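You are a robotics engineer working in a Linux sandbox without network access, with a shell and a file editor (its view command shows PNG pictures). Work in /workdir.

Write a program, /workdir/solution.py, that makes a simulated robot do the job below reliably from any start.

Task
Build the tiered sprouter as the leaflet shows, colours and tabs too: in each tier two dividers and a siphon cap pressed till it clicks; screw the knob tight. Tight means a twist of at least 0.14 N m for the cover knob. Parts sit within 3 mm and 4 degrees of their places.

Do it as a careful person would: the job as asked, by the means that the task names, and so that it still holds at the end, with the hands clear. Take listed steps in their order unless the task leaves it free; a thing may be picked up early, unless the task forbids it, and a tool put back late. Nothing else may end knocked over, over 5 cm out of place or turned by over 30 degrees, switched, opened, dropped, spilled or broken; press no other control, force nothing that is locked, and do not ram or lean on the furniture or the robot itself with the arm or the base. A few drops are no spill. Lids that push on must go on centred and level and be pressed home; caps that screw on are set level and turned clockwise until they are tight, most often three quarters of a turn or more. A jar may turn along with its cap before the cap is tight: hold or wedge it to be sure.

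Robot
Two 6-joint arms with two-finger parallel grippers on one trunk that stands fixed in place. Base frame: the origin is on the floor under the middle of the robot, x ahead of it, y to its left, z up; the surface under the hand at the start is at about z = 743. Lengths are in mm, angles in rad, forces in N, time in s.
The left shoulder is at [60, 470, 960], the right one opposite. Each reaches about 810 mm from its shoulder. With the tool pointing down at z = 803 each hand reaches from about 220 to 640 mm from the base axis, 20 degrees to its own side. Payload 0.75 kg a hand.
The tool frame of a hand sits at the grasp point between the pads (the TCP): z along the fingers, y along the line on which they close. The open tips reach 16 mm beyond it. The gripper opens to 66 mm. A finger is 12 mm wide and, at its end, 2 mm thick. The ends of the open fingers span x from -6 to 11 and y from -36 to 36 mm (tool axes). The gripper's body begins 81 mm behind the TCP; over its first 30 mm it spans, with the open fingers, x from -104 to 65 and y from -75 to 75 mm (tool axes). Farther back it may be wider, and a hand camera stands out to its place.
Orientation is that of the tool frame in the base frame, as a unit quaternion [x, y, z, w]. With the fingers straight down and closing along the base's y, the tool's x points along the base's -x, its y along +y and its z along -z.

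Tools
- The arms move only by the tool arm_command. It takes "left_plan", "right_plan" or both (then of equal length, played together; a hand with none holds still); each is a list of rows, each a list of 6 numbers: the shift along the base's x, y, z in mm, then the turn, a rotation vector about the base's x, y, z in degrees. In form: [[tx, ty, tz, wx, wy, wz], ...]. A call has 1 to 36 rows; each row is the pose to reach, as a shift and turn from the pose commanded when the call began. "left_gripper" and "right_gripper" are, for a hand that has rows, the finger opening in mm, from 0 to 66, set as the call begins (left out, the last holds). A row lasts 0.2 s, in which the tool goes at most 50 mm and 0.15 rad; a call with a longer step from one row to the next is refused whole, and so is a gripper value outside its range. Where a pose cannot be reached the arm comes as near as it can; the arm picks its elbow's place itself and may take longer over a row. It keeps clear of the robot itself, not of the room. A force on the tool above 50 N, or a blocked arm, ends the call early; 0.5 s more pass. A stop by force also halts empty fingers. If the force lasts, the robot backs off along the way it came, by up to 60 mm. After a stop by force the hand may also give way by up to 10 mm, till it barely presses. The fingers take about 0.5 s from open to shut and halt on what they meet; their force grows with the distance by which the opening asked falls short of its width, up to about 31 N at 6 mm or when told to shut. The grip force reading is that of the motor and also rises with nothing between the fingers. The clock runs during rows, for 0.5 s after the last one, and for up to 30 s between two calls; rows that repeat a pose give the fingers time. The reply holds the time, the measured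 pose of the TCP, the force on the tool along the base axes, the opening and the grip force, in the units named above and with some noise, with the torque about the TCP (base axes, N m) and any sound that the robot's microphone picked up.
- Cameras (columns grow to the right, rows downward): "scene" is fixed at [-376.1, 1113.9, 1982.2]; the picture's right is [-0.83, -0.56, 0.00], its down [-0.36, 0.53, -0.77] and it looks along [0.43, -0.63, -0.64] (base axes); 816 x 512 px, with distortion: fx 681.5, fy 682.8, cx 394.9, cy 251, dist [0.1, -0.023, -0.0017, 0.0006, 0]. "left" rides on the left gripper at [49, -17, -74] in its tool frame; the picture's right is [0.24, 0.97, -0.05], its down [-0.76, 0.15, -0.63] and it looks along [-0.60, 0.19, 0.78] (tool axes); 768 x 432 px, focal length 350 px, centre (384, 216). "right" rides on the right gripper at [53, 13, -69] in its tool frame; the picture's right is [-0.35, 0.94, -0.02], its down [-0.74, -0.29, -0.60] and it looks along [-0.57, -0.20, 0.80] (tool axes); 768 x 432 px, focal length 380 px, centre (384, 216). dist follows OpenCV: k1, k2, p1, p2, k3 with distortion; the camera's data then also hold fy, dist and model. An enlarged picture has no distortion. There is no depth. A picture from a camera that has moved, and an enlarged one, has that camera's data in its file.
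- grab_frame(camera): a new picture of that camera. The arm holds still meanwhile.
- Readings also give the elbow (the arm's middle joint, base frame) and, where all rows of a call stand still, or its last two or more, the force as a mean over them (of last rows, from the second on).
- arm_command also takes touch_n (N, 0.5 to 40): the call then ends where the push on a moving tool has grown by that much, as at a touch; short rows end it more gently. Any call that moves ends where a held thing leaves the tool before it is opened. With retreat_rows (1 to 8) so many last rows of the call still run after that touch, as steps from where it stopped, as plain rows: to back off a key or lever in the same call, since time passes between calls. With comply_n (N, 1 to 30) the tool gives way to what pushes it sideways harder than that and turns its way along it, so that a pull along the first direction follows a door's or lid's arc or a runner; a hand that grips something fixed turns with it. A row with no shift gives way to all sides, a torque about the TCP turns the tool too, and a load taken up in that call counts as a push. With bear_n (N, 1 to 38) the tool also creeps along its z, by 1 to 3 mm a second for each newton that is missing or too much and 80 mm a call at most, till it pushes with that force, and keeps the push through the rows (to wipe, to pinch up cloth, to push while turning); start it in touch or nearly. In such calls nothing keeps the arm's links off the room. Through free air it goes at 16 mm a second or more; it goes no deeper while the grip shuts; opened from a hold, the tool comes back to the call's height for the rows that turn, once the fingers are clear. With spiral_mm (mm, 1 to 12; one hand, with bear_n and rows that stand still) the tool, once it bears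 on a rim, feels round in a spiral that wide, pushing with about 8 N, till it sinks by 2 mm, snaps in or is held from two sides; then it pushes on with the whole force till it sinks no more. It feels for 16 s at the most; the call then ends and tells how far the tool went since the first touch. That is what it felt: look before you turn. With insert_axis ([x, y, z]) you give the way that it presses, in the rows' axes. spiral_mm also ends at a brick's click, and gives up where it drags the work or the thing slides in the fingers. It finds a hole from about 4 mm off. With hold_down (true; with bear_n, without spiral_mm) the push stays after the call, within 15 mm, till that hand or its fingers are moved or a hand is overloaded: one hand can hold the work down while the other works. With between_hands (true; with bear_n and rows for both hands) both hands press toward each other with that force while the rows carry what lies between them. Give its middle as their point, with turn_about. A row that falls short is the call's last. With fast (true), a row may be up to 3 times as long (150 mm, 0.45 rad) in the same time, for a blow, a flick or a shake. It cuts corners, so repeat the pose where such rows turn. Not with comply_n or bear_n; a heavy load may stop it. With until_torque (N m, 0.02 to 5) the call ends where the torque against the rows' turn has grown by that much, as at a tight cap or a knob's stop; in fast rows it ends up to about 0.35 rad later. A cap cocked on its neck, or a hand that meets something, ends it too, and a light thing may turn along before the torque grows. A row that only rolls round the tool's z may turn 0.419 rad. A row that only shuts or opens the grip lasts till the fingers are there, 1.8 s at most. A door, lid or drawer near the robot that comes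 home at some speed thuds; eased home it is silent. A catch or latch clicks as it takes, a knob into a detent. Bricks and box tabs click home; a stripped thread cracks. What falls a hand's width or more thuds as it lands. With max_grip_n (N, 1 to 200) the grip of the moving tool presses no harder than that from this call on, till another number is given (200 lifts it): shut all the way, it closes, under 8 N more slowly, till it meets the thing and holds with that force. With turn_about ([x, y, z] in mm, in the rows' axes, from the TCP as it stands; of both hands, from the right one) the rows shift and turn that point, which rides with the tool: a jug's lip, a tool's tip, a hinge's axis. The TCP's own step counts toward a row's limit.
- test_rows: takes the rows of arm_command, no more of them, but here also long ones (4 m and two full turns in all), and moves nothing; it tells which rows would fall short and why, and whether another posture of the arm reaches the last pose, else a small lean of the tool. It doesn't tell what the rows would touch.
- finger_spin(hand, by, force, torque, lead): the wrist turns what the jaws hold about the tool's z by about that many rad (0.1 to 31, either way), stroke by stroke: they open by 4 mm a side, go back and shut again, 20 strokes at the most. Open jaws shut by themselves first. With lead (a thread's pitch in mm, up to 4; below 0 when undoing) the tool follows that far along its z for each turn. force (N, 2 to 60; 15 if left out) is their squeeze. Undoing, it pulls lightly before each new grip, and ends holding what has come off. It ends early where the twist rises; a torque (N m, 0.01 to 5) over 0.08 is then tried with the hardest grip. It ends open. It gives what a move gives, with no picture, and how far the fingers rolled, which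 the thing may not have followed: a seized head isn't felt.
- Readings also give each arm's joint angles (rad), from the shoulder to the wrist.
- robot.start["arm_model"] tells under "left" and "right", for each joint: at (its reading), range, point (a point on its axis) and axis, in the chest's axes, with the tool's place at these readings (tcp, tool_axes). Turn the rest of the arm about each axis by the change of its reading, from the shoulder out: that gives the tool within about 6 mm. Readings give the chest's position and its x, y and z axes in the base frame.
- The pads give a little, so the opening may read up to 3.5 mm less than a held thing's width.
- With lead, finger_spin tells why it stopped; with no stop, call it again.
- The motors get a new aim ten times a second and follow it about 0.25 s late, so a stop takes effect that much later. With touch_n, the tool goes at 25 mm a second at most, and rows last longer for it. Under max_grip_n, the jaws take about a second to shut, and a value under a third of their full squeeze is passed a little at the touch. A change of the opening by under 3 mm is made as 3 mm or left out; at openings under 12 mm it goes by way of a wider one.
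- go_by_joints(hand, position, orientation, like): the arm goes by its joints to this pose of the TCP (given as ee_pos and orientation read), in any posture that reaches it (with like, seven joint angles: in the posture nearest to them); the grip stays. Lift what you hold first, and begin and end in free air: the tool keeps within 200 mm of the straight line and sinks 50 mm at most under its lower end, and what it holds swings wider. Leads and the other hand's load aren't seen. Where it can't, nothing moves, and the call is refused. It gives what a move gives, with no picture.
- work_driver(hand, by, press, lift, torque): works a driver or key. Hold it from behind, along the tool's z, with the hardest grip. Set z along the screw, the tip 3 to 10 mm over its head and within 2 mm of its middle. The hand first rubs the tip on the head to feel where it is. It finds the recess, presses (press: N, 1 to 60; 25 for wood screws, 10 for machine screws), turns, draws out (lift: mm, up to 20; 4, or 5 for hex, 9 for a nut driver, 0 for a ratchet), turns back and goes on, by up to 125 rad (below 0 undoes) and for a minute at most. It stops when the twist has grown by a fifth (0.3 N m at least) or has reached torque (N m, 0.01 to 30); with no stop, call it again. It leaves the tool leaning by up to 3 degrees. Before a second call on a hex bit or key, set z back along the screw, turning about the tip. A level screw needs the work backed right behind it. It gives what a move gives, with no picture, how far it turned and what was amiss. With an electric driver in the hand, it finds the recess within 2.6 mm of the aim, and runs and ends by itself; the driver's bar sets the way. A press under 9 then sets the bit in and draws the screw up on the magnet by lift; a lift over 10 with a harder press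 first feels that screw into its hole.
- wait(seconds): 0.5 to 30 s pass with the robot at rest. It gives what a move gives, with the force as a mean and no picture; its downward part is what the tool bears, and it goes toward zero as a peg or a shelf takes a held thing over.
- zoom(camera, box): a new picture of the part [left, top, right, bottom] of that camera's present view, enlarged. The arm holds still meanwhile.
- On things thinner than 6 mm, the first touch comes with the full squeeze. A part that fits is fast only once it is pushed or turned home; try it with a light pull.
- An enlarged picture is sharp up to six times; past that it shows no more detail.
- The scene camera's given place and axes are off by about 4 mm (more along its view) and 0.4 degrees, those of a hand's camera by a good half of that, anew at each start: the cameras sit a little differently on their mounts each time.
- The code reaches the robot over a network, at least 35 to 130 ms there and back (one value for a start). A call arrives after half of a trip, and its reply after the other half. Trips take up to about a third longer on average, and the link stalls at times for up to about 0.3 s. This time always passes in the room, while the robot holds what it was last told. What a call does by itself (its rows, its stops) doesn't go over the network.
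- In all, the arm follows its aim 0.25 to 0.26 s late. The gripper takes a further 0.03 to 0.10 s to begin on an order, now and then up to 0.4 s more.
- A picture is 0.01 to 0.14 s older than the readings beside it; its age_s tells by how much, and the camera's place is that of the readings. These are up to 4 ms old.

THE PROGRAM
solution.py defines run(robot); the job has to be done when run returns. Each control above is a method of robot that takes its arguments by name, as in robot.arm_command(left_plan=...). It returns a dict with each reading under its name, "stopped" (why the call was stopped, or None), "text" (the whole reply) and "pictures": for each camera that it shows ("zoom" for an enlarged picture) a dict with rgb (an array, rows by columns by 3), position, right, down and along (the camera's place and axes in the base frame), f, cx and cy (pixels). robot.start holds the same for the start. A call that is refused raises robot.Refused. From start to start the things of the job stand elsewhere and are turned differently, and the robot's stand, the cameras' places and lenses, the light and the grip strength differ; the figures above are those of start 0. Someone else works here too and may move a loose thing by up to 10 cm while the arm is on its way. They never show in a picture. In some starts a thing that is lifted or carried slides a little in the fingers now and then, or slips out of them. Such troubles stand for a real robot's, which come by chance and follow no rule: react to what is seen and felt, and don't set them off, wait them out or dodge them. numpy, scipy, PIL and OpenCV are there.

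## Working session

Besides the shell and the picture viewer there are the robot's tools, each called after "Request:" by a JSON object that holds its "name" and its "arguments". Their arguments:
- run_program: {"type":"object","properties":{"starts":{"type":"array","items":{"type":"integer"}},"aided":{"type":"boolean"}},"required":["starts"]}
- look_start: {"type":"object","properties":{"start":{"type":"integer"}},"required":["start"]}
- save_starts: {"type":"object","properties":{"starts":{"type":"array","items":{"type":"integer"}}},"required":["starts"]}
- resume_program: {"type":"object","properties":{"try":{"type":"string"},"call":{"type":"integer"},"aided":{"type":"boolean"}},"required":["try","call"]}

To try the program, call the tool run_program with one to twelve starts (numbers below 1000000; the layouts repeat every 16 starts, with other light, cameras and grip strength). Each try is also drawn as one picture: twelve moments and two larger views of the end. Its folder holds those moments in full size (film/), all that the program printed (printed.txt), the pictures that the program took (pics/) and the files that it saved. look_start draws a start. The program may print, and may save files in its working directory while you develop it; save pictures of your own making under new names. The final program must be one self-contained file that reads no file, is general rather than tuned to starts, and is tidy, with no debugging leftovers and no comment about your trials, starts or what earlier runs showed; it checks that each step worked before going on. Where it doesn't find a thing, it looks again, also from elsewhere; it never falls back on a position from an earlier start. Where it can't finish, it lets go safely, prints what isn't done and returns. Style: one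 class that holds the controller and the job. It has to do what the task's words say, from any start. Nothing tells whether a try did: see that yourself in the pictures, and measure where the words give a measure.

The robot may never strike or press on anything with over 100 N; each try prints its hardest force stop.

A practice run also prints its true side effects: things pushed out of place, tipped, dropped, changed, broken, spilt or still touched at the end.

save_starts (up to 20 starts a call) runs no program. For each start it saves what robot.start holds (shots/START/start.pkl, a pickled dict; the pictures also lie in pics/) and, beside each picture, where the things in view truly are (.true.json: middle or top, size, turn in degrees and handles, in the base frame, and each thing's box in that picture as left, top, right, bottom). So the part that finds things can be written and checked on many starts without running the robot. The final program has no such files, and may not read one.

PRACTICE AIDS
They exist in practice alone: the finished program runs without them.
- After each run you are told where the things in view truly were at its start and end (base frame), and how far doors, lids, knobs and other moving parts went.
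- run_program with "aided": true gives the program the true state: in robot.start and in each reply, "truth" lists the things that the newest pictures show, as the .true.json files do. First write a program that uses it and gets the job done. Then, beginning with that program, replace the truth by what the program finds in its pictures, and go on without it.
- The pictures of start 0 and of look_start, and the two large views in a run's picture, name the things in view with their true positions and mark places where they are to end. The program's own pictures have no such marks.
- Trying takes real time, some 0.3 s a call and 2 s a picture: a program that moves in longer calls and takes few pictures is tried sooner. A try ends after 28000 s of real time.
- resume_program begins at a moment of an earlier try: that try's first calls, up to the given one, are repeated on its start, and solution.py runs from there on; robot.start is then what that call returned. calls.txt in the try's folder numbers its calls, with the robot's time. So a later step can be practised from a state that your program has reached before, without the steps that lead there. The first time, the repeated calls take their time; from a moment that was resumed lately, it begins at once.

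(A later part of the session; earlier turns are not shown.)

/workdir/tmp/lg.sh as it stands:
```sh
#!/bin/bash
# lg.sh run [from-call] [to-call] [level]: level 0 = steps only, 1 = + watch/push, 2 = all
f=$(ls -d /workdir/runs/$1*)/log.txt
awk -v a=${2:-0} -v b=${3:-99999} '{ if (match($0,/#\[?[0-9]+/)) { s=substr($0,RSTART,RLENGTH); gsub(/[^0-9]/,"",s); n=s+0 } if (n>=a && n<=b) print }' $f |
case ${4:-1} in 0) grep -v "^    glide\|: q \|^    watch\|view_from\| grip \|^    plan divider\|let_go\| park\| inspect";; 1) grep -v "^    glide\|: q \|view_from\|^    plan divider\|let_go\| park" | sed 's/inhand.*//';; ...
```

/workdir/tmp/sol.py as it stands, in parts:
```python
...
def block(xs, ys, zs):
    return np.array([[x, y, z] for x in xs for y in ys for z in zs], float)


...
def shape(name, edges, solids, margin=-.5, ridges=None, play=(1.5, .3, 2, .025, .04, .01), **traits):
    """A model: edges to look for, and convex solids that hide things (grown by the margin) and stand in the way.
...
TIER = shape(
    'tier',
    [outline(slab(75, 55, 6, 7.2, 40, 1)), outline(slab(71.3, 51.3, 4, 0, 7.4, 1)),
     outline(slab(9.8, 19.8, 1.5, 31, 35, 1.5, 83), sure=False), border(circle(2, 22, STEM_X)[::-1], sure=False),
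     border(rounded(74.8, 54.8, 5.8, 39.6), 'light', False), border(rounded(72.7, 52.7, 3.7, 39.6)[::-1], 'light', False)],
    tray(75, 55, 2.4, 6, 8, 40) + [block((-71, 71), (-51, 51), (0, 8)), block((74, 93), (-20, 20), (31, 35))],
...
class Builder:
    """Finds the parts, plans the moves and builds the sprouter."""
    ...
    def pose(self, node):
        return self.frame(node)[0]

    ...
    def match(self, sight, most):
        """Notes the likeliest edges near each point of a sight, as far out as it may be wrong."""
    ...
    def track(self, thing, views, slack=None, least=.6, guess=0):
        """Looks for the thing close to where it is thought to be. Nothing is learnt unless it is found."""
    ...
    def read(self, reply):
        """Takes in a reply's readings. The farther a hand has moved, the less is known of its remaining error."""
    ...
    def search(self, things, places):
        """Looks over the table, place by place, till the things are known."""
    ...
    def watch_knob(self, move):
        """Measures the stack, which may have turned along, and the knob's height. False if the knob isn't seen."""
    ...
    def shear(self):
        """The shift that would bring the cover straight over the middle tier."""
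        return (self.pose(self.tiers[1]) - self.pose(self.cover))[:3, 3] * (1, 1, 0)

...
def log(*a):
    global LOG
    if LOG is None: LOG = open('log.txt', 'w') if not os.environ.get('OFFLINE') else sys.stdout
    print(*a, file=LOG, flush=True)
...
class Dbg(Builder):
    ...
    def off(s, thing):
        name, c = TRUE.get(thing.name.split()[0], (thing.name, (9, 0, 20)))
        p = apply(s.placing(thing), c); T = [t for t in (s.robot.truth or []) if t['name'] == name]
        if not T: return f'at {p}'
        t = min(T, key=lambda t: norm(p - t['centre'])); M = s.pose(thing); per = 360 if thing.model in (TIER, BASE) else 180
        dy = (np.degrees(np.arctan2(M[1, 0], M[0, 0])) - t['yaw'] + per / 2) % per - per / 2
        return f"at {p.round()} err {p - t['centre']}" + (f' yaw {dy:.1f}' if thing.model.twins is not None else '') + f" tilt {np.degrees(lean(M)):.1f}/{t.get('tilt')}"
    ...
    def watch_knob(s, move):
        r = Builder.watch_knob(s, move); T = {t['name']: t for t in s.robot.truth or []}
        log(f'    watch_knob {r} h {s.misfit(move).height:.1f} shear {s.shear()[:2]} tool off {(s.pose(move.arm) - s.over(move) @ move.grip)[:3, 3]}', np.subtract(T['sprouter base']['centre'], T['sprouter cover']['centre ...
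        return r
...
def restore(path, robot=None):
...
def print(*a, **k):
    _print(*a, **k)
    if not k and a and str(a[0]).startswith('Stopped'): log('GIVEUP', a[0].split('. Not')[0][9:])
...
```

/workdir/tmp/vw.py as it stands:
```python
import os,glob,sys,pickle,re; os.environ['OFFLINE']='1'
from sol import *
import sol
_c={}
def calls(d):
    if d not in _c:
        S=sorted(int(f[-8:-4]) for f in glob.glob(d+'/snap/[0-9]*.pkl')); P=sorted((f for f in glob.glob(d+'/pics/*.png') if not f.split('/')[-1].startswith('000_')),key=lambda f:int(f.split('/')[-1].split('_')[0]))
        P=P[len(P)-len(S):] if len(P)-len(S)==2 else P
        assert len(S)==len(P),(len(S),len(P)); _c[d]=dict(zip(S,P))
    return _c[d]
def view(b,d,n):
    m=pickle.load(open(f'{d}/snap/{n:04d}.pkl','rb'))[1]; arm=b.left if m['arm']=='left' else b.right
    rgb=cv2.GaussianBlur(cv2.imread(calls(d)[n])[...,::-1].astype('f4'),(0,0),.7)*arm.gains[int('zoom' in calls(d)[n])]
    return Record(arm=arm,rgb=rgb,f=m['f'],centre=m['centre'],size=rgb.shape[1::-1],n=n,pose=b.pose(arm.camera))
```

Request:
{"name": "run_program", "arguments": {"starts": [78,84,88,89,90,91,92,93,94,95,96,97], "aided": true}}

```text
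start 78: the program ran to its end; ended at 1278 s after 859 calls; force stops 0; side effects: none; picture: runs/054_start78/film.png
truly, at the start (base frame, mm): sprouter base middle [373.0, 69.0, 757.0], turned -57.0 degrees; green tier middle [274.0, 279.0, 764.0], turned 100.0 degrees; bed divider middle [401.0, -258.0, 756.0], turned -78.0 degrees; bed divider middle [406.0, -328.0, 756.0], turned 93.0 degrees; yellow tier middle [533.0, -153.0, 764.0], turned -85.0 degrees; bed divider middle [416.0, -350.0, 756.0], turned 98.0 degrees; bed divider middle [567.0, -250.0, 756.0], turned 98.0 degrees; orange tier middle [394.0, -150.0, 764.0], turned 101.0 degrees; bed divider middle [562.0, -289.0, 756.0], turned 99.0 degrees; bed divider middle [559.0, -311.0, 756.0], turned 97.0 degrees; sprouter cover middle [428.0, 306.0, 759.0], turned -35.0 degrees; siphon cap middle [453.0, 484.0, 752.0], turned -27.0 degrees; siphon cap middle [329.0, 477.0, 752.0], turned 147.0 degrees; siphon cap middle [235.0, 412.0, 752.0], turned -97.0 degrees; cover knob middle [235.0, 476.0, 753.0], turned 96.0 degrees; divider board middle [468.0, -211.0, 746.0], turned -82.0 degrees
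truly, at the end (base frame, mm): sprouter base middle [330.0, 44.0, 757.0], turned -34.0 degrees; green tier middle [338.0, 40.0, 791.0], turned -35.0 degrees; yellow tier middle [323.0, 49.0, 824.0], turned 145.0 degrees; orange tier middle [337.0, 39.0, 857.0], turned -35.0 degrees; sprouter cover middle [330.0, 44.0, 886.0], turned -36.0 degrees; cover knob middle [330.0, 44.0, 900.0], turned 139.0 degrees; siphon board middle [341.0, 349.0, 740.0], turned -80.0 degrees; divider board middle [467.0, -211.0, 746.0], turned -83.0 degrees
The sprouter is built and its knob is tight.

start 84: the program ran to its end; ended at 1345 s after 909 calls; force stops 0; side effects: none; picture: runs/054_start84/film.png
truly, at the start (base frame, mm): sprouter base middle [423.0, -43.0, 761.0], turned 167.0 degrees; green tier middle [517.0, -303.0, 769.0], turned 79.0 degrees; bed divider middle [348.0, -400.0, 760.0], turned 88.0 degrees; bed divider middle [303.0, -442.0, 760.0], turned 75.0 degrees; yellow tier middle [359.0, -287.0, 769.0], turned 79.0 degrees; bed divider middle [290.0, -494.0, 760.0], turned 78.0 degrees; bed divider middle [479.0, -420.0, 760.0], turned -111.0 degrees; orange tier middle [410.0, 179.0, 768.0], turned 99.0 degrees; bed divider middle [477.0, -483.0, 760.0], turned -96.0 degrees; bed divider middle [442.0, -526.0, 760.0], turned 74.0 degrees; siphon cap middle [582.0, 337.0, 756.0], turned -122.0 degrees; siphon cap middle [347.0, 399.0, 748.0], turned 175.0 degrees; cover knob middle [418.0, 384.0, 749.0], turned 5.0 degrees; divider board middle [412.0, -362.0, 749.0], turned -105.0 degrees; yellow t-shirt middle [658.0, 840.0, 742.0], its own corners (two of the hem, then the upper outer ends) [[447.0, 1031.0, 741.0],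 [409.0, 701.0, 742.0], [744.0, 576.0, 742.0], [801.0, 1077.0, 742.0]], the middle of its top edge [860.0, 817.0, 741.0], 100% lying open; sprouter leaflet middle [742.0, -249.0, 872.0], turned -93.0 degrees
truly, at the end (base frame, mm): sprouter base middle [341.0, -18.0, 761.0], turned 166.0 degrees; green tier middle [331.0, -16.0, 798.0], turned 165.0 degrees; yellow tier middle [350.0, -21.0, 834.0], turned -15.0 degrees; orange tier middle [332.0, -16.0, 869.0], turned 164.0 degrees; sprouter cover middle [341.0, -18.0, 900.0], turned -17.0 degrees; cover knob middle [341.0, -18.0, 916.0], turned 178.0 degrees; divider board middle [412.0, -362.0, 749.0], turned -105.0 degrees; siphon board middle [493.0, 210.0, 743.0], turned -96.0 degrees
The sprouter is built and its knob is tight.

start 88: the program ran to its end; ended at 1252 s after 843 calls; force stops 0; side effects: none; picture: runs/054_start88/film.png
truly, at the start (base frame, mm): sprouter base middle [509.0, 31.0, 763.0], turned 21.0 degrees; green tier middle [526.0, 322.0, 770.0], turned 98.0 degrees; bed divider middle [373.0, -322.0, 762.0], turned 94.0 degrees; bed divider middle [376.0, -358.0, 762.0], turned 109.0 degrees; yellow tier middle [516.0, -154.0, 771.0], turned 97.0 degrees; bed divider middle [366.0, -392.0, 762.0], turned 99.0 degrees; bed divider middle [495.0, -319.0, 762.0], turned -74.0 degrees; orange tier middle [362.0, -185.0, 771.0], turned 92.0 degrees; bed divider middle [510.0, -356.0, 762.0], turned 116.0 degrees; bed divider middle [513.0, -380.0, 762.0], turned 121.0 degrees; sprouter cover middle [393.0, 288.0, 765.0], turned 99.0 degrees; siphon cap middle [606.0, 294.0, 758.0], turned -28.0 degrees; siphon cap middle [616.0, 489.0, 750.0], turned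 -48.0 degrees; siphon cap middle [313.0, 307.0, 758.0], turned 77.0 degrees; cover knob middle [314.0, 396.0, 759.0], turned 161.0 degrees; divider board middle [442.0, -249.0, 751.0], turned -86.0 degrees
truly, at the end (base frame, mm): sprouter base middle [373.0, 49.0, 763.0], turned -41.0 degrees; green tier middle [381.0, 43.0, 800.0], turned -42.0 degrees; yellow tier middle [367.0, 56.0, 835.0], turned 138.0 degrees; orange tier middle [381.0, 43.0, 870.0], turned -43.0 degrees; sprouter cover middle [374.0, 49.0, 901.0], turned 136.0 degrees; cover knob middle [374.0, 49.0, 916.0], turned 64.0 degrees; siphon board middle [447.0, 348.0, 745.0], turned -83.0 degrees; divider board middle [442.0, -249.0, 751.0], turned -86.0 degrees
The sprouter is built and its knob is tight.

start 89: the program ran to its end; ended at 1306 s after 868 calls; force stops 0; side effects: none; picture: runs/054_start89/film.png
truly, at the start (base frame, mm): sprouter base middle [386.0, 9.0, 762.0], turned 64.0 degrees; green tier middle [491.0, 258.0, 769.0], turned 108.0 degrees; bed divider middle [411.0, -346.0, 761.0], turned 98.0 degrees; bed divider middle [430.0, -373.0, 761.0], turned 108.0 degrees; yellow tier middle [402.0, -201.0, 769.0], turned 101.0 degrees; bed divider middle [405.0, -419.0, 761.0], turned -58.0 degrees; bed divider middle [549.0, -302.0, 761.0], turned 88.0 degrees; orange tier middle [342.0, 240.0, 769.0], turned -81.0 degrees; bed divider middle [562.0, -347.0, 761.0], turned 92.0 degrees; bed divider middle [555.0, -387.0, 761.0], turned -92.0 degrees; sprouter cover middle [533.0, -167.0, 765.0], turned 97.0 degrees; siphon cap middle [587.0, 399.0, 749.0], turned -65.0 degrees; siphon cap middle [500.0, 407.0, 756.0], turned -51.0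 degrees; siphon cap middle [290.0, 344.0, 756.0], turned -80.0 degrees; cover knob middle [310.0, 389.0, 758.0], turned -14.0 degrees; siphon board middle [423.0, 289.0, 744.0], turned -85.0 degrees
truly, at the end (base frame, mm): sprouter base middle [350.0, 21.0, 762.0], turned -15.0 degrees; green tier middle [359.0, 19.0, 798.0], turned -15.0 degrees; yellow tier middle [340.0, 24.0, 833.0], turned 166.0 degrees; orange tier middle [358.0, 19.0, 869.0], turned -15.0 degrees; sprouter cover middle [350.0, 22.0, 899.0], turned 165.0 degrees; cover knob middle [350.0, 22.0, 915.0], turned 177.0 degrees; siphon board middle [423.0, 289.0, 744.0], turned -85.0 degrees; divider board middle [476.0, -269.0, 750.0], turned -82.0 degrees
The sprouter is built and its knob is tight.

start 90: the program ran to its end; ended at 1424 s after 969 calls; force stops 0; side effects: none; picture: runs/054_start90/film.png
truly, at the start (base frame, mm): sprouter base middle [360.0, -60.0, 763.0], turned -111.0 degrees; green tier middle [413.0, 170.0, 769.0], turned -99.0 degrees; bed divider middle [303.0, -415.0, 762.0], turned 84.0 degrees; bed divider middle [299.0, -451.0, 762.0], turned 84.0 degrees; yellow tier middle [549.0, 137.0, 769.0], turned -104.0 degrees; bed divider middle [299.0, -492.0, 762.0], turned 66.0 degrees; bed divider middle [472.0, -419.0, 762.0], turned 86.0 degrees; orange tier middle [454.0, -289.0, 770.0], turned -102.0 degrees; bed divider middle [467.0, -459.0, 762.0], turned 88.0 degrees; bed divider middle [433.0, -483.0, 762.0], turned 81.0 degrees; sprouter cover middle [316.0, -280.0, 765.0], turned 84.0 degrees; siphon cap middle [668.0, 230.0, 749.0], turned -24.0 degrees; siphon cap middle [590.0, 326.0, 757.0], turned -75.0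 degrees; siphon cap middle [412.0, 349.0, 757.0], turned -152.0 degrees; cover knob middle [384.0, 337.0, 759.0], turned -55.0 degrees; divider board middle [384.0, -355.0, 751.0], turned -96.0 degrees
truly, at the end (base frame, mm): sprouter base middle [339.0, -18.0, 763.0], turned -121.0 degrees; green tier middle [335.0, -26.0, 799.0], turned -121.0 degrees; yellow tier middle [344.0, -10.0, 834.0], turned 59.0 degrees; orange tier middle [334.0, -25.0, 869.0], turned -122.0 degrees; sprouter cover middle [339.0, -18.0, 900.0], turned 58.0 degrees; cover knob middle [339.0, -18.0, 915.0], turned 92.0 degrees; divider board middle [383.0, -356.0, 751.0], turned -95.0 degrees; siphon board middle [489.0, 209.0, 745.0], turned -100.0 degrees
The sprouter is built and its knob is tight.

start 91: the program ran to its end; ended at 1256 s after 859 calls; force stops 0; side effects: none; picture: runs/054_start91/film.png
truly, at the start (base frame, mm): sprouter base middle [401.0, 53.0, 765.0], turned 72.0 degrees; green tier middle [484.0, 267.0, 773.0], turned -90.0 degrees; bed divider middle [334.0, -354.0, 764.0], turned 78.0 degrees; bed divider middle [357.0, -405.0, 764.0], turned -110.0 degrees; yellow tier middle [501.0, -263.0, 772.0], turned -81.0 degrees; bed divider middle [357.0, -438.0, 764.0], turned 89.0 degrees; bed divider middle [497.0, -372.0, 764.0], turned 103.0 degrees; orange tier middle [373.0, -263.0, 772.0], turned -83.0 degrees; bed divider middle [475.0, -417.0, 764.0], turned 108.0 degrees; bed divider middle [516.0, -433.0, 764.0], turned 96.0 degrees; sprouter cover middle [345.0, 266.0, 768.0], turned 89.0 degrees; siphon cap middle [609.0, 308.0, 753.0], turned -32.0 degrees; siphon cap middle [485.0, 447.0, 761.0], turned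 -102.0 degrees; siphon cap middle [353.0, 424.0, 761.0], turned -85.0 degrees; cover knob middle [292.0, 391.0, 763.0], turned 69.0 degrees; divider board middle [428.0, -309.0, 754.0], turned -91.0 degrees
truly, at the end (base frame, mm): sprouter base middle [342.0, 44.0, 765.0], turned 149.0 degrees; green tier middle [334.0, 47.0, 799.0], turned 149.0 degrees; yellow tier middle [349.0, 38.0, 832.0], turned -32.0 degrees; orange tier middle [335.0, 47.0, 865.0], turned 147.0 degrees; sprouter cover middle [342.0, 43.0, 893.0], turned 147.0 degrees; cover knob middle [342.0, 43.0, 908.0], turned 121.0 degrees; siphon board middle [412.0, 328.0, 749.0], turned -89.0 degrees; divider board middle [428.0, -309.0, 754.0], turned -91.0 degrees
The sprouter is built and its knob is tight.

start 92: the program ran to its end; ended at 1277 s after 882 calls; force stops 0; side effects: none; picture: runs/054_start92/film.png
truly, at the start (base frame, mm): sprouter base middle [478.0, 6.0, 753.0], turned 100.0 degrees; green tier middle [414.0, -240.0, 760.0], turned 100.0 degrees; bed divider middle [428.0, -355.0, 752.0], turned 91.0 degrees; bed divider middle [439.0, -376.0, 752.0], turned 94.0 degrees; yellow tier middle [553.0, 231.0, 760.0], turned -99.0 degrees; bed divider middle [419.0, -423.0, 752.0], turned 111.0 degrees; bed divider middle [560.0, -330.0, 752.0], turned 53.0 degrees; orange tier middle [577.0, -219.0, 760.0], turned -87.0 degrees; bed divider middle [568.0, -387.0, 752.0], turned 91.0 degrees; bed divider middle [576.0, -421.0, 752.0], turned 105.0 degrees; sprouter cover middle [401.0, 249.0, 756.0], turned 83.0 degrees; siphon cap middle [611.0, 341.0, 749.0], turned -109.0 degrees; siphon cap middle [549.0, 397.0, 749.0], turned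 47.0 degrees; siphon cap middle [442.0, 343.0, 749.0], turned 142.0 degrees; cover knob middle [371.0, 358.0, 750.0], turned -126.0 degrees; divider board middle [497.0, -291.0, 742.0], turned -89.0 degrees
truly, at the end (base frame, mm): sprouter base middle [398.0, 60.0, 753.0], turned 164.0 degrees; green tier middle [389.0, 61.0, 787.0], turned 164.0 degrees; yellow tier middle [406.0, 56.0, 820.0], turned -17.0 degrees; orange tier middle [390.0, 61.0, 853.0], turned 163.0 degrees; sprouter cover middle [398.0, 59.0, 881.0], turned -18.0 degrees; cover knob middle [398.0, 59.0, 896.0], turned 111.0 degrees; divider board middle [497.0, -291.0, 742.0], turned -89.0 degrees; siphon board middle [486.0, 283.0, 737.0], turned -96.0 degrees
The sprouter is built and its knob is tight.

start 93: the program ran to its end; ended at 1343 s after 886 calls; force stops 0; side effects: none; picture: runs/054_start93/film.png
truly, at the start (base frame, mm): sprouter base middle [445.0, -65.0, 759.0], turned -22.0 degrees; green tier middle [486.0, -264.0, 766.0], turned -79.0 degrees; bed divider middle [350.0, -395.0, 758.0], turned 86.0 degrees; bed divider middle [348.0, -425.0, 758.0], turned 93.0 degrees; yellow tier middle [520.0, 150.0, 767.0], turned 83.0 degrees; bed divider middle [313.0, -455.0, 758.0], turned 92.0 degrees; bed divider middle [464.0, -397.0, 758.0], turned 96.0 degrees; orange tier middle [353.0, -283.0, 766.0], turned 89.0 degrees; bed divider middle [489.0, -427.0, 758.0], turned 82.0 degrees; bed divider middle [451.0, -484.0, 758.0], turned 99.0 degrees; sprouter cover middle [364.0, 189.0, 762.0], turned 74.0 degrees; siphon cap middle [588.0, 313.0, 755.0], turned -179.0 degrees; siphon cap middle [553.0, 365.0, 755.0], turned 80.0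 degrees; siphon cap middle [348.0, 381.0, 755.0], turned 63.0 degrees; cover knob middle [401.0, 392.0, 757.0], turned 21.0 degrees; divider board middle [411.0, -345.0, 748.0], turned -94.0 degrees
truly, at the end (base frame, mm): sprouter base middle [335.0, -13.0, 759.0], turned -15.0 degrees; green tier middle [344.0, -15.0, 792.0], turned -16.0 degrees; yellow tier middle [328.0, -10.0, 825.0], turned 163.0 degrees; orange tier middle [344.0, -15.0, 857.0], turned -17.0 degrees; sprouter cover middle [336.0, -13.0, 885.0], turned -18.0 degrees; cover knob middle [336.0, -13.0, 900.0], turned 146.0 degrees; divider board middle [411.0, -345.0, 748.0], turned -94.0 degrees; siphon board middle [462.0, 224.0, 743.0], turned -98.0 degrees
The sprouter is built and its knob is tight.

start 94: the program ran to its end; ended at 1294 s after 835 calls; force stops 0; side effects: none; picture: runs/054_start94/film.png
truly, at the start (base frame, mm): sprouter base middle [373.0, 69.0, 757.0], turned -57.0 degrees; green tier middle [274.0, 279.0, 764.0], turned 100.0 degrees; bed divider middle [400.0, -259.0, 756.0], turned -78.0 degrees; bed divider middle [406.0, -328.0, 756.0], turned 93.0 degrees; yellow tier middle [533.0, -153.0, 764.0], turned -85.0 degrees; bed divider middle [416.0, -350.0, 756.0], turned 98.0 degrees; bed divider middle [567.0, -251.0, 756.0], turned 98.0 degrees; orange tier middle [394.0, -150.0, 764.0], turned 101.0 degrees; bed divider middle [561.0, -289.0, 756.0], turned 99.0 degrees; bed divider middle [559.0, -311.0, 756.0], turned 97.0 degrees; sprouter cover middle [428.0, 306.0, 759.0], turned -35.0 degrees; siphon cap middle [453.0, 484.0, 752.0], turned -30.0 degrees; siphon cap middle [329.0, 477.0, 752.0], turned 147.0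 degrees; siphon cap middle [235.0, 412.0, 752.0], turned -97.0 degrees; cover knob middle [235.0, 475.0, 753.0], turned 96.0 degrees; divider board middle [468.0, -211.0, 746.0], turned -82.0 degrees
truly, at the end (base frame, mm): sprouter base middle [347.0, 44.0, 757.0], turned -36.0 degrees; green tier middle [355.0, 40.0, 791.0], turned -36.0 degrees; yellow tier middle [341.0, 50.0, 824.0], turned 143.0 degrees; orange tier middle [355.0, 40.0, 857.0], turned -38.0 degrees; sprouter cover middle [348.0, 45.0, 886.0], turned -38.0 degrees; cover knob middle [348.0, 45.0, 900.0], turned 137.0 degrees; siphon board middle [341.0, 349.0, 740.0], turned -80.0 degrees; divider board middle [468.0, -211.0, 746.0], turned -82.0 degrees
The sprouter is built and its knob is tight.

start 95: the program ran to its end; ended at 1278 s after 830 calls; force stops 0; side effects: none; picture: runs/054_start95/film.png
truly, at the start (base frame, mm): sprouter base middle [430.0, -25.0, 766.0], turned -44.0 degrees; green tier middle [340.0, 199.0, 774.0], turned -80.0 degrees; bed divider middle [388.0, -421.0, 765.0], turned 101.0 degrees; bed divider middle [389.0, -445.0, 765.0], turned -84.0 degrees; yellow tier middle [481.0, 247.0, 774.0], turned 114.0 degrees; bed divider middle [402.0, -478.0, 765.0], turned 107.0 degrees; bed divider middle [533.0, -394.0, 765.0], turned 96.0 degrees; orange tier middle [527.0, -264.0, 773.0], turned -92.0 degrees; bed divider middle [536.0, -430.0, 765.0], turned -68.0 degrees; bed divider middle [540.0, -466.0, 765.0], turned 96.0 degrees; sprouter cover middle [371.0, -274.0, 769.0], turned -172.0 degrees; siphon cap middle [565.0, 361.0, 753.0], turned -102.0 degrees; siphon cap middle [482.0, 416.0, 761.0], turned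 174.0 degrees; siphon cap middle [383.0, 354.0, 761.0], turned 83.0 degrees; cover knob middle [257.0, 341.0, 763.0], turned -51.0 degrees; siphon board middle [404.0, 257.0, 749.0], turned -75.0 degrees
truly, at the end (base frame, mm): sprouter base middle [319.0, -6.0, 766.0], turned 0.0 degrees; green tier middle [327.0, -6.0, 802.0], turned 0.0 degrees; yellow tier middle [308.0, -7.0, 837.0], turned 179.0 degrees; orange tier middle [326.0, -7.0, 872.0], turned -1.0 degrees; sprouter cover middle [316.0, -6.0, 903.0], turned 179.0 degrees; cover knob middle [316.0, -6.0, 918.0], turned -104.0 degrees; divider board middle [452.0, -334.0, 754.0], turned -84.0 degrees; siphon board middle [405.0, 257.0, 749.0], turned -75.0 degrees
The sprouter is built and its knob is tight.

start 96: the program ran to its end; ended at 1230 s after 832 calls; force stops 0; side effects: none; picture: runs/054_start96/film.png
truly, at the start (base frame, mm): sprouter base middle [462.0, 69.0, 765.0], turned 125.0 degrees; green tier middle [489.0, 279.0, 772.0], turned 101.0 degrees; bed divider middle [414.0, -337.0, 764.0], turned 106.0 degrees; bed divider middle [419.0, -367.0, 764.0], turned 98.0 degrees; yellow tier middle [376.0, -219.0, 772.0], turned 115.0 degrees; bed divider middle [417.0, -414.0, 764.0], turned 99.0 degrees; bed divider middle [555.0, -329.0, 764.0], turned 99.0 degrees; orange tier middle [534.0, -190.0, 772.0], turned -73.0 degrees; bed divider middle [554.0, -377.0, 764.0], turned 105.0 degrees; bed divider middle [570.0, -401.0, 764.0], turned 101.0 degrees; sprouter cover middle [358.0, 253.0, 767.0], turned -78.0 degrees; siphon cap middle [482.0, 399.0, 760.0], turned -14.0 degrees; siphon cap middle [481.0, 463.0, 760.0], turned 129.0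 degrees; siphon cap middle [340.0, 431.0, 760.0], turned -74.0 degrees; cover knob middle [285.0, 352.0, 761.0], turned -162.0 degrees; siphon board middle [413.0, 315.0, 748.0], turned -79.0 degrees
truly, at the end (base frame, mm): sprouter base middle [346.0, 42.0, 765.0], turned 150.0 degrees; green tier middle [337.0, 46.0, 800.0], turned 149.0 degrees; yellow tier middle [353.0, 37.0, 834.0], turned -31.0 degrees; orange tier middle [337.0, 46.0, 868.0], turned 148.0 degrees; sprouter cover middle [345.0, 42.0, 897.0], turned -33.0 degrees; cover knob middle [345.0, 42.0, 912.0], turned -162.0 degrees; siphon board middle [414.0, 315.0, 748.0], turned -79.0 degrees; divider board middle [468.0, -269.0, 753.0], turned -81.0 degrees
The sprouter is built and its knob is tight.

start 97: the program ran to its end; ended at 1427 s after 937 calls; force stops 0; side effects: none; picture: runs/054_start97/film.png
truly, at the start (base frame, mm): sprouter base middle [415.0, -53.0, 753.0], turned 83.0 degrees; green tier middle [520.0, -262.0, 761.0], turned -85.0 degrees; bed divider middle [350.0, -413.0, 752.0], turned 71.0 degrees; bed divider middle [343.0, -463.0, 752.0], turned -95.0 degrees; yellow tier middle [370.0, -260.0, 761.0], turned 99.0 degrees; bed divider middle [350.0, -488.0, 752.0], turned 90.0 degrees; bed divider middle [493.0, -406.0, 752.0], turned 81.0 degrees; orange tier middle [365.0, 166.0, 760.0], turned 81.0 degrees; bed divider middle [526.0, -433.0, 752.0], turned 87.0 degrees; bed divider middle [523.0, -475.0, 752.0], turned 93.0 degrees; sprouter cover middle [507.0, 146.0, 755.0], turned -89.0 degrees; siphon cap middle [591.0, 253.0, 747.0], turned -144.0 degrees; siphon cap middle [563.0, 370.0, 739.0], turned -150.0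 degrees; siphon cap middle [304.0, 371.0, 739.0], turned 166.0 degrees; cover knob middle [420.0, 372.0, 749.0], turned -33.0 degrees; siphon board middle [449.0, 211.0, 735.0], turned -99.0 degrees
truly, at the end (base frame, mm): sprouter base middle [332.0, -19.0, 753.0], turned 165.0 degrees; green tier middle [322.0, -16.0, 791.0], turned 165.0 degrees; yellow tier middle [340.0, -21.0, 827.0], turned -15.0 degrees; orange tier middle [321.0, -17.0, 864.0], turned 165.0 degrees; sprouter cover middle [330.0, -20.0, 896.0], turned 164.0 degrees; cover knob middle [330.0, -20.0, 912.0], turned 14.0 degrees; divider board middle [428.0, -344.0, 741.0], turned -90.0 degrees; siphon board middle [447.0, 217.0, 735.0], turned -99.0 degrees
The sprouter is built and its knob is tight.
```

```bash
cd /workdir; python3 tmp/su.py 054 | cut -c1-420; cd tmp; cat kn.py | head -30; for s in 78 84 88 89 90 91 92 93 94 95 96 97; do python3 kn.py 45 054_start$s | tail -1; done
```

```text
054/78 56 Bps |88 Tp:. |117 Dp:.:. |162 Dp:.:. |202 Crpsp:.~ |254 Tp:. |291 Dp:.:. |329 Dp:.:. |372 Crpsrpsp:. |437 Tp:. |471 Dp:.~:.~ |509 Dp:.:. |555 Crpsrpsp:. |619 Vp:.~ |652 Kp:.ooooooot END 859 1278.0
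054/84 54 Bps |84 TpL?p:. |120 Dp:.:.~ |158 Dp:.:. |205 Crpsp:.~ |256 Tp:. |296 Dp:.~:. |334 Dp:.:.~ |382 Crpsp:.~P |448 Tp:.~ |483 DpsLX?p:.~:. |548 Dp:.:.~ |591 Crpsrpsp:.P |680 Vp:. |711 Kp:.ooooooot END 909 1345.0
054/88 56 Bp!!!s |90 Tp:.~ |124 Dp:.:. |163 Dp:.:. |207 Crpsrpsp:.~ |275 Tp:.~ |304 Dp:.:.~ |346 Dp:.:. |385 Crpsrpsp:. |450 Tp!:. |481 Dp:.:. |520 Dp:.~:. |562 Crpsrpsp:. |623 Vp:. |653 Kp:.oooooootot END 843 1251.7
054/89 44 Bps |77 Tp:.~ |110 Dp:.~:. |150 Dp:.:.~ |191 Crpsp:. |245 Tp:. |275 Dp:.:.~ |320 Dp:.:. |359 Crpsrpsp:.~ |425 Tp:.~ |460 Dp:.~:.~ |508 Dp:.:. |543 CrpsL?rpsp:.~ |611 Vp#!LX?!p:. |665 K!p:.oooooooot END 868 1306.2
054/90 52 Bps |83 Tp:. |117 Dp:.:. |159 Dp:.:.~ |200 CrpL?rpsL?p:.P# |292 Tp:. |325 Dp:.:. |365 Dp:.~:.~ |410 Crpsrpsp:.P |500 Tp:. |531 Dp:.:. |578 Dp:.:.~ |621 Crpsrpsp!:.P# |704 Vp:. |737 Kp:.k.ooooooot END 969 1424.0
054/91 50 Bps |82 Tp:. |112 Dp:.:. |154 Dp:.:. |194 Crpsp:.~ |245 Tp:.~~. |293 Dp:.~:. |343 Dp:.:. |387 Crpsp:.~ |436 Tp:. |468 Dp:.:. |510 Dp:.:. |554 Crpsp:. |600 Vp:. |634 Kp:.oooooooot END 859 1256.0
054/92 44 BpsL? |83 Tp:. |113 Dp:.:. |151 Dp:.:. |194 Crpsp:.~P |269 Tp:. |299 Dp:.:.~ |348 Dp:.~:.~ |393 Crpsp:.~ |439 TpL?p:. |487 Dp:.:. |529 Dp:.:. |567 Crpsrpsp:.P |652 Vp:. |679 Kp:.oooooot END 882 1276.7
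054/93 74 Bps |102 Tp:. |132 Dp:.~:. |171 Dp:.:. |207 Crpsp:.~P#P |297 Tp:. |332 Dp:.:. |372 Dp:.:. |408 Crpsp:.P |473 Tp:.~ |506 Dp:.:. |546 Dp:.:. |587 Crpsrpsp:.~ |653 Vp:. |690 Kp:.ooooooot END 886 1343.2
054/94 54 Bps |84 Tp:. |111 Dp:.:. |155 Dp:.:. |194 Crpsp:. |248 Tp:. |285 Dp:.:. |321 Dp:.:.~ |368 Crpsrpsp:.~ |430 Tp:. |462 Dp:.~:. |508 Dp:.:. |551 Crpsrpsp:. |612 Vp:. |642 Kp:.ooooooot END 835 1294.0
054/95 48 Bps |80 Tp:.~ |114 Dp:.:. |151 Dp:.~:.~ |194 Crpsp:. |246 Tp:.~ |281 Dp:.:. |324 Dp:.~:. |365 Crpsp:.~ |413 Tp:. |444 Dp:.~:. |485 Dp:.:.~ |525 Crpsrpsp:.~ |587 Vp:.~ |618 K!p:.oooooooot END 830 1277.8
054/96 46 Bps |78 Tp:. |111 Dp:.:.~ |148 Dp:.:. |186 Crpsp:.~ |240 Tp:. |270 Dp:.:. |313 Dp:.~:. |359 Crpsp:. |411 Tp:. |444 Dp:.:.~ |480 Dp:.:. |519 Crpsrpsp:. |588 Vp:.~ |622 Kp:.kooooooot END 832 1230.0
054/97 56 BpsL? |95 TpL?p:.~ |147 Dp:.~:. |186 Dp:.:. |231 Crpsrpsp:.~ |303 Tp:. |333 Dp:.:. |382 Dp:.:. |421 Crpsrpsp:.~ |493 Tp:. |528 Dp:.~:. |569 Dp:.:.~ |615 Crpsrpsp:.~ |687 Vp:. |722 Kp:.ooooooot END 937 1427.0
# knob phase truth: base yaw, and offsets of tiers/cover in the base's frame
import os,glob,sys,pickle,re; os.environ['OFFLINE']='1'
from sol import *
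for d in sorted(sum((glob.glob(f'../runs/{a}*') for a in sys.argv[2:]),[])):
    L=open(d+'/log.txt').read(); ts=[int(x) for x in re.findall(r'#(\d+) t=\d+ cpu=\d+ tighten',L)]
    if not ts: continue
    print(d,ts); last=None; out=[]
    for f in sorted(glob.glob(d+'/snap/[0-9]*.pkl')):
        n=int(f[-8:-4])
        if n<ts[0]-int(sys.argv[1]): continue
        T={t['name']:t for t in pickle.load(open(f,'rb'))[1]['truth']}
        B=T['sprouter base']; R=turn(Z,radians(B['yaw']))[:2,:2]; c=np.array(B['centre'][:2])+R@(0,.9); s=T['green tier']['size'][0]/168
        line=f"base {B['centre'][:2]} {B['yaw']:.0f} |"
        for k,dx in (('green tier',9),('yellow tier',-9),('orange tier',9),('sprouter cover',0)):
            o=(np.array(T[k]['centre'][:2])-c)@R-(dx*s,0); line+=f" {o[0]:4.1f} {o[1]:4.1f} {(T[k]['yaw']-B['yaw']+90)%180-90:2.0f}° |"
        line+=f" knob {(T['cover knob']['yaw']-T['sprouter cover']['yaw'])%360:.0f}"
        if line!=last: print('  ',n,line)
        last=line
   853 base [330.0, 44.0] -34 |  0.1  0.3 -1° |  0.1 -0.7 -1° | -0.1 -1.1 -1° |  0.0 -0.9 -2° | knob 175
   903 base [341.0, -18.0] 166 |  0.8 -0.4 -1° | -0.0 -0.2 -1° | -0.2 -0.7 -2° |  0.0 -0.9 -3° | knob 195
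   837 base [373.0, 49.0] -41 |  0.7 -0.2 -1° |  0.2  0.4 -1° |  0.7 -0.2 -2° |  0.8 -0.2 -3° | knob 288
   862 base [350.0, 21.0] -15 | -0.1 -0.5  0° | -1.2 -0.6  1° | -1.0 -0.8  0° | -0.3  0.1  0° | knob 12
   963 base [339.0, -18.0] -121 | -0.4 -0.2  0° | -0.1 -0.7  0° | -0.7 -1.6 -1° | -0.0 -0.9 -1° | knob 34
   853 base [342.0, 44.0] 149 | -0.3  0.6  0° | -0.4  0.6 -1° | -1.1  0.1 -2° | -0.5 -0.0 -2° | knob 334
   872 base [398.0, 60.0] 164 |  0.2  0.6  0° | -0.1  0.7 -1° | -0.8  0.3 -1° | -0.3  0.1 -2° | knob 129
   880 base [335.0, -13.0] -15 |  0.6 -0.5 -1° |  1.0  0.2 -2° |  0.6 -0.5 -2° |  1.0 -0.6 -3° | knob 164
   829 base [347.0, 44.0] -36 |  0.1  0.6  0° |  0.4  0.4 -1° |  0.1  0.6 -2° |  0.2  0.5 -2° | knob 175
   824 base [319.0, -6.0] 0 | -1.3 -0.9  0° | -1.7 -1.9 -1° | -2.3 -1.9 -1° | -3.0 -0.9 -1° | knob 77
   826 base [346.0, 42.0] 150 |  0.8  0.1 -1° |  0.4 -0.1 -1° |  0.8  0.1 -2° |  0.9 -0.4 -3° | knob 231
   931 base [332.0, -19.0] 165 |  0.7 -1.2  0° |  1.5 -1.0  0° |  1.4  0.0  0° |  1.7  0.6 -1° | knob 210
```

```bash
cd /workdir; grep -E "watch_knob|tighten" runs/054_start95/log.txt | cut -c1-130; cd tmp; python3 kn.py 700 054_start95 | cut -c1-130 | tail -14;  cd ..; grep -E "watch_knob|tighten" runs/054_start97/log.txt | cut -c1-130 | tail -4
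```

```text
    watch_knob True h 6.7 shear [1.3 1.5] tool off [-0.8  0.8 47.7] [3.  1.9]
    watch_knob True h 5.8 shear [1.2 1.8] tool off [-0.5  0.5  4.8] [3.  2.9]
    watch_knob True h 5.1 shear [-0.5  1.3] tool off [-1.1  0.   5.3] [1.  2.9]
    watch_knob True h 4.2 shear [-0.1  1.4] tool off [-0.9  0.4  4.3] [2.  2.9]
    watch_knob True h 3.4 shear [-0.   1.4] tool off [-0.7  0.2  4.2] [2.  2.9]
    watch_knob True h 2.4 shear [-0.8  1.5] tool off [-0.8 -0.   9.2] [1.  3.9]
    watch_knob True h 1.5 shear [-0.1  1.6] tool off [-0.4  0.   2.2] [2.  3.9]
    watch_knob True h 0.6 shear [-0.5  1.1] tool off [-0.3 -0.2  0.9] [1.  2.9]
#814 t=1256 cpu=70 tighten . 0.07
    watch_knob True h -0.1 shear [ 0.8 -0.3] tool off [-0.6 -0.2 -1. ] [3.  0.9]
   603 base [319.0, -6.0] 0 | -0.3  0.1  0° | -0.7 -0.9 -1° | -1.3 -0.9 -1° | -2.0 -0.9 -1° | knob 129
   610 base [319.0, -6.0] 0 | -1.3 -0.9  0° | -1.7 -0.9 -1° | -2.3 -0.9 -1° | -3.0 -0.9 -1° | knob 129
   617 base [319.0, -6.0] 0 | -1.3 -0.9  0° | -1.7 -0.9 -1° | -2.3 -0.9 -1° | -3.0 -1.9 -1° | knob 129
   634 base [319.0, -6.0] 0 | -1.3 -0.9  0° | -1.7 -0.9 -1° | -2.3 -0.9 -1° | -3.0 -1.9 -1° | knob 232
   637 base [319.0, -6.0] 0 | -1.3 -0.9  0° | -1.7 -0.9 -1° | -2.3 -0.9 -1° | -3.0 -1.9 -1° | knob 233
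   641 base [319.0, -6.0] 0 | -1.3 -0.9  0° | -1.7 -0.9 -1° | -2.3 -1.9 -1° | -3.0 -1.9 -1° | knob 233
   667 base [319.0, -6.0] 0 | -1.3 -0.9  0° | -1.7 -0.9 -1° | -2.3 -1.9 -1° | -3.0 -2.9 -1° | knob 275
   681 base [319.0, -6.0] 0 | -1.3 -0.9  0° | -1.7 -1.9  0° | -2.3 -2.9  0° | -1.0 -2.9  0° | knob 332
   693 base [319.0, -6.0] 0 | -1.3 -0.9  0° | -1.7 -1.9  0° | -2.3 -2.9  0° | -2.0 -2.9  0° | knob 29
   705 base [319.0, -6.0] 0 | -1.3 -0.9  0° | -1.7 -1.9  0° | -2.3 -2.9  0° | -2.0 -2.9  0° | knob 85
   720 base [319.0, -6.0] 0 | -1.3 -0.9  0° | -1.7 -1.9  0° | -1.3 -2.9  0° | -1.0 -3.9  0° | knob 142
   756 base [319.0, -6.0] 0 | -1.3 -0.9  0° | -1.7 -1.9  0° | -1.3 -2.9  0° | -2.0 -3.9  0° | knob 199
   792 base [319.0, -6.0] 0 | -1.3 -0.9  0° | -1.7 -1.9  0° | -1.3 -2.9  0° | -1.0 -2.9 -1° | knob 256
   824 base [319.0, -6.0] 0 | -1.3 -0.9  0° | -1.7 -1.9 -1° | -2.3 -1.9 -1° | -3.0 -0.9 -1° | knob 77
#908 t=1394 cpu=81 tighten . 0.06
    watch_knob True h -0.2 shear [-0.4 -1.1] tool off [-0.1  0.2 -0.3] [ 0.8 -2.9]
    watch_knob True h -0.4 shear [-0.8 -0.1] tool off [-0.8  0.4 -0.4] [ 0.8 -1.9]
    watch_knob True h -0.3 shear [0.2 0.9] tool off [-0.5  0.8 -0.3] [1.8 0.1]
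```

```bash
cd /workdir/tmp; cat > t13.py <<'E'
from vw import *
import inspect,textwrap
sol.log=lambda *a:0
T0=dict(TIER.__dict__)
T1=shape('tier',TIER.edges,TIER.solids[:-1]+[block((74,92.4),(-19.4,19.4),(31.2,34.8))]).__dict__
def use(T): TIER.__dict__.update({k:T[k] for k in ('planes','starts')})
def err(b,t):
    s=b.off(t); return np.array(list(map(float,re.search(r'err \[(.*?)\]',s)[1].split()))[:2])
R=[]
for d in sorted(glob.glob('../runs/049_*')+glob.glob('../runs/054_*'))[int(sys.argv[1])::2]:
    C=calls(d); L=open(d+'/log.txt').read().split('\n'); ns=[]
    for i,l in enumerate(L):
        if 'watch_knob True' in l: ns.append(int(re.match(r'  #\[\d+, (\d+)\]',L[i-1])[1]))
    rows=[]
    for n in ns[1::2]:
        out=[]
        for T in (T0,T1):
            use(T); b,m=restore(f'{d}/snap/{n:04d}.pkl'); V=[view(b,d,n-1),view(b,d,n)]; it=iter(V)
            b.look=lambda *a,**k: next(it); b.watcher=lambda m:None
            Builder.watch_knob(b,Record(arm=None)); ec=err(b,b.cover)
            out+=[norm(err(b,b.tiers[1])-ec)]
            if T is T0: out+=[norm(err(b,b.base)-ec-(b.pose(b.base)-b.pose(b.cover))[:2,3]+1.5*b.shear()[:2])]
            ok=b.track(b.tiers[0],V[:1],least=.4); ec=err(b,b.cover); out+=[norm(err(b,b.tiers[0])-ec),norm(err(b,b.base)-ec)]
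        rows.append(out)
    if rows: print(d[-2:],np.sqrt((np.array(rows)**2).mean(0))); R+=rows
R=np.array(R); print(np.sqrt((R**2).mean(0)).round(2).tolist(),R.max(0))
E
(timeout 560 python3 t13.py 0 > o0.txt 2>&1 &) ; timeout 560 python3 t13.py 1 > o1.txt 2>&1; sleep 3; cat o0.txt o1.txt
```

```text
75 [0.8 0.7 0.6 0.6 0.8 0.6 0.5]
80 [0.6 1.7 1.1 1.8 0.6 0.9 1.7]
82 [0.6 1.8 0.4 1.4 0.6 0.5 1.4]
86 [0.7 1.9 0.4 1.7 0.7 0.5 1.8]
78 [0.6 1.5 0.9 0.8 0.6 0.8 0.7]
88 [0.7 0.7 0.9 0.9 0.7 0.9 0.8]
90 [0.6 1.1 1.  1.2 0.6 0.9 1.2]
92 [0.7 0.9 1.  1.  0.7 0.9 1. ]
94 [0.6 1.3 0.7 1.2 0.6 0.7 1.1]
96 [1.  1.6 1.4 1.4 1.  1.2 1.3]
[0.71, 1.39, 0.89, 1.24, 0.7, 0.82, 1.22] [1.5 2.2 1.9 2.3 1.5 1.6 2.2]
77 [0.7 0.8 0.7 0.5 0.7 0.7 0.7]
79 [0.7 0.7 1.  0.9 0.6 1.  0.9]
81 [0.7 1.3 1.1 1.  0.7 1.1 1.1]
83 [0.6 0.8 2.  1.3 0.6 2.1 1.4]
87 [0.7 1.1 1.3 1.1 0.7 1.4 1.2]
84 [1.1 3.  1.5 3.1 1.  1.5 3. ]
89 [1.1 1.5 0.8 1.2 1.1 0.9 1.2]
91 [0.8 0.6 0.9 0.7 0.8 0.7 0.8]
93 [0.7 0.6 0.6 0.4 0.7 0.6 0.4]
95 [0.4 2.2 0.8 1.6 0.4 0.7 1.7]
97 [0.6 2.  1.  1.2 0.6 1.  1.3]
[0.74, 1.5, 1.14, 1.36, 0.74, 1.16, 1.39] [1.4 4.1 2.5 3.9 1.4 2.7 3.8]
```

```bash
cd /workdir; W=170 tmp/lg.sh 054_start84 483 515 2 | grep -v glide | cut -c1-170 | head -50; grep -h "stopped" runs/054_start9[03]/log.txt | cut -c1-200
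```

```text
#483 t=711 add . orange tier [-24.0, 0.0, 8.0]
    plan divider 1: right cost 1.9 tilts 0 0 w 4.2 goal [363. -22. 856.] lean 0 yaw 166 cpu 0.0
    plan divider 4: right cost 1.8 tilts 0 0 w 4.2 goal [363. -22. 856.] lean 0 yaw 166 cpu 0.0
#483 t=711 view_from left [338.74, -16.07, 879.46] 310 40 -1.05 .
#484 t=715 pick .
  #[486] r divider 4: q 0.46 sc 0.81 sh 0.74 su 1 at [ 456. -478.  760.] err [-20.9   4.7  -0.4] yaw 0.7 tilt 0.0/0
  #[489] r divider 4: q 0.40 sc 0.55 sh 0.47 su 0 at [ 456. -479.  760.] err [-20.9   4.4  -0.5] yaw 0.6 tilt 0.0/0
    #493 grip (0,) w 3.1 N 25.8 F [-2.4 -0.9  4.2]
#494 t=729 seat . 0
  #[495] l orange tier: q 0.97 sc 0.78 sh 0.59 su 1 at [329. -14. 869.] err [-1.7  0.3 -0. ] yaw 0.4 tilt 0.3/0
  #[497, 498] lr divider 4: q 0.35 sc 0.46 sh 0.85 su 2 at [361. -20. 925.] err [ -5.  -18.   -0.3] yaw 0.7 tilt 2.2/2
  searched  #[497, 498] lr divider 4: q 0.28 sc 0.41 sh 0.87 su 2 at [361. -20. 925.] err [ -5.1 -18.2  -0.4] yaw 0.7 tilt 2.0/2
    watch False off [ 2.5  0.5 57.1] [0.  0.1 0.3] inhand [0. 0. 0. 0. 0. 0.]
#500 t=739 put_back right
#500 t=739 set_down . [272.0, -172.0, 739.0]
#503 t=744 let_go . frame 7 [272.0, -172.0, 739.0] [3.0, 3.0, 0.5, 0.0, 0.0, 0.05]
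    #505 grip ((17.176081589331467),) w 17.1 N 0.1 F [-0.7 -1.2  1.8]
    #507 grip (66.0,) w 65.8 N 0.1 F [ 0.3  0.2 -3. ]
  #[508] r divider 4: q 0.57 sc 0.85 sh 0.80 su 2 at [ 273. -172.  752.] err [-12.  -18.7  -0.3] yaw -0.1 tilt 0.2/1
#508 t=750 lose divider 4
  #508 set_down FAILED
  #508 seat FAILED
#508 t=750 search ['divider 4'] .
#508 t=750 view_from right [272.0, -172.0, 746.98] 330 68
  #[510] r divider 4: q 1.00 sc 0.97 sh 1.00 su 12 at [ 284. -154.  756.] err [-1.3 -1.2  4. ] yaw -0.0 tilt 11.5/1
    plan divider 1: right cost 1.9 tilts 0 0 w 4.2 goal [363. -22. 856.] lean 0 yaw 166 cpu 0.0
    plan divider 4: right cost 2.4 tilts 12 0 w 4.2 goal [363. -22. 856.] lean 0 yaw -14 cpu 0.0
#510 t=752 view_from left [338.51, -15.88, 879.36] 310 40 -1.05 .
#511 t=757 pick .
  #[513] r divider 1: q 0.79 sc 0.89 sh 0.74 su 1 at [ 480. -418.  759.] err [ 1.   2.2 -0.6] yaw 0.5 tilt 0.0/0
  #[515] r divider 1: q 0.85 sc 0.92 sh 0.47 su 0 at [ 480. -418.  759.] err [ 1.   1.9 -0.7] yaw 0.3 tilt 0.0/0
  #288 arm_command: stopped in row 1 (right hand): the held thing left the tool; the commanded pose is now the measured one heard: snap
  #700 arm_command: stopped in row 1 (right hand): the held thing left the tool; the commanded pose is now the measured one heard: snap
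  #273 arm_command: stopped in row 1 (left hand): the held thing left the tool; the commanded pose is now the measured one 
```

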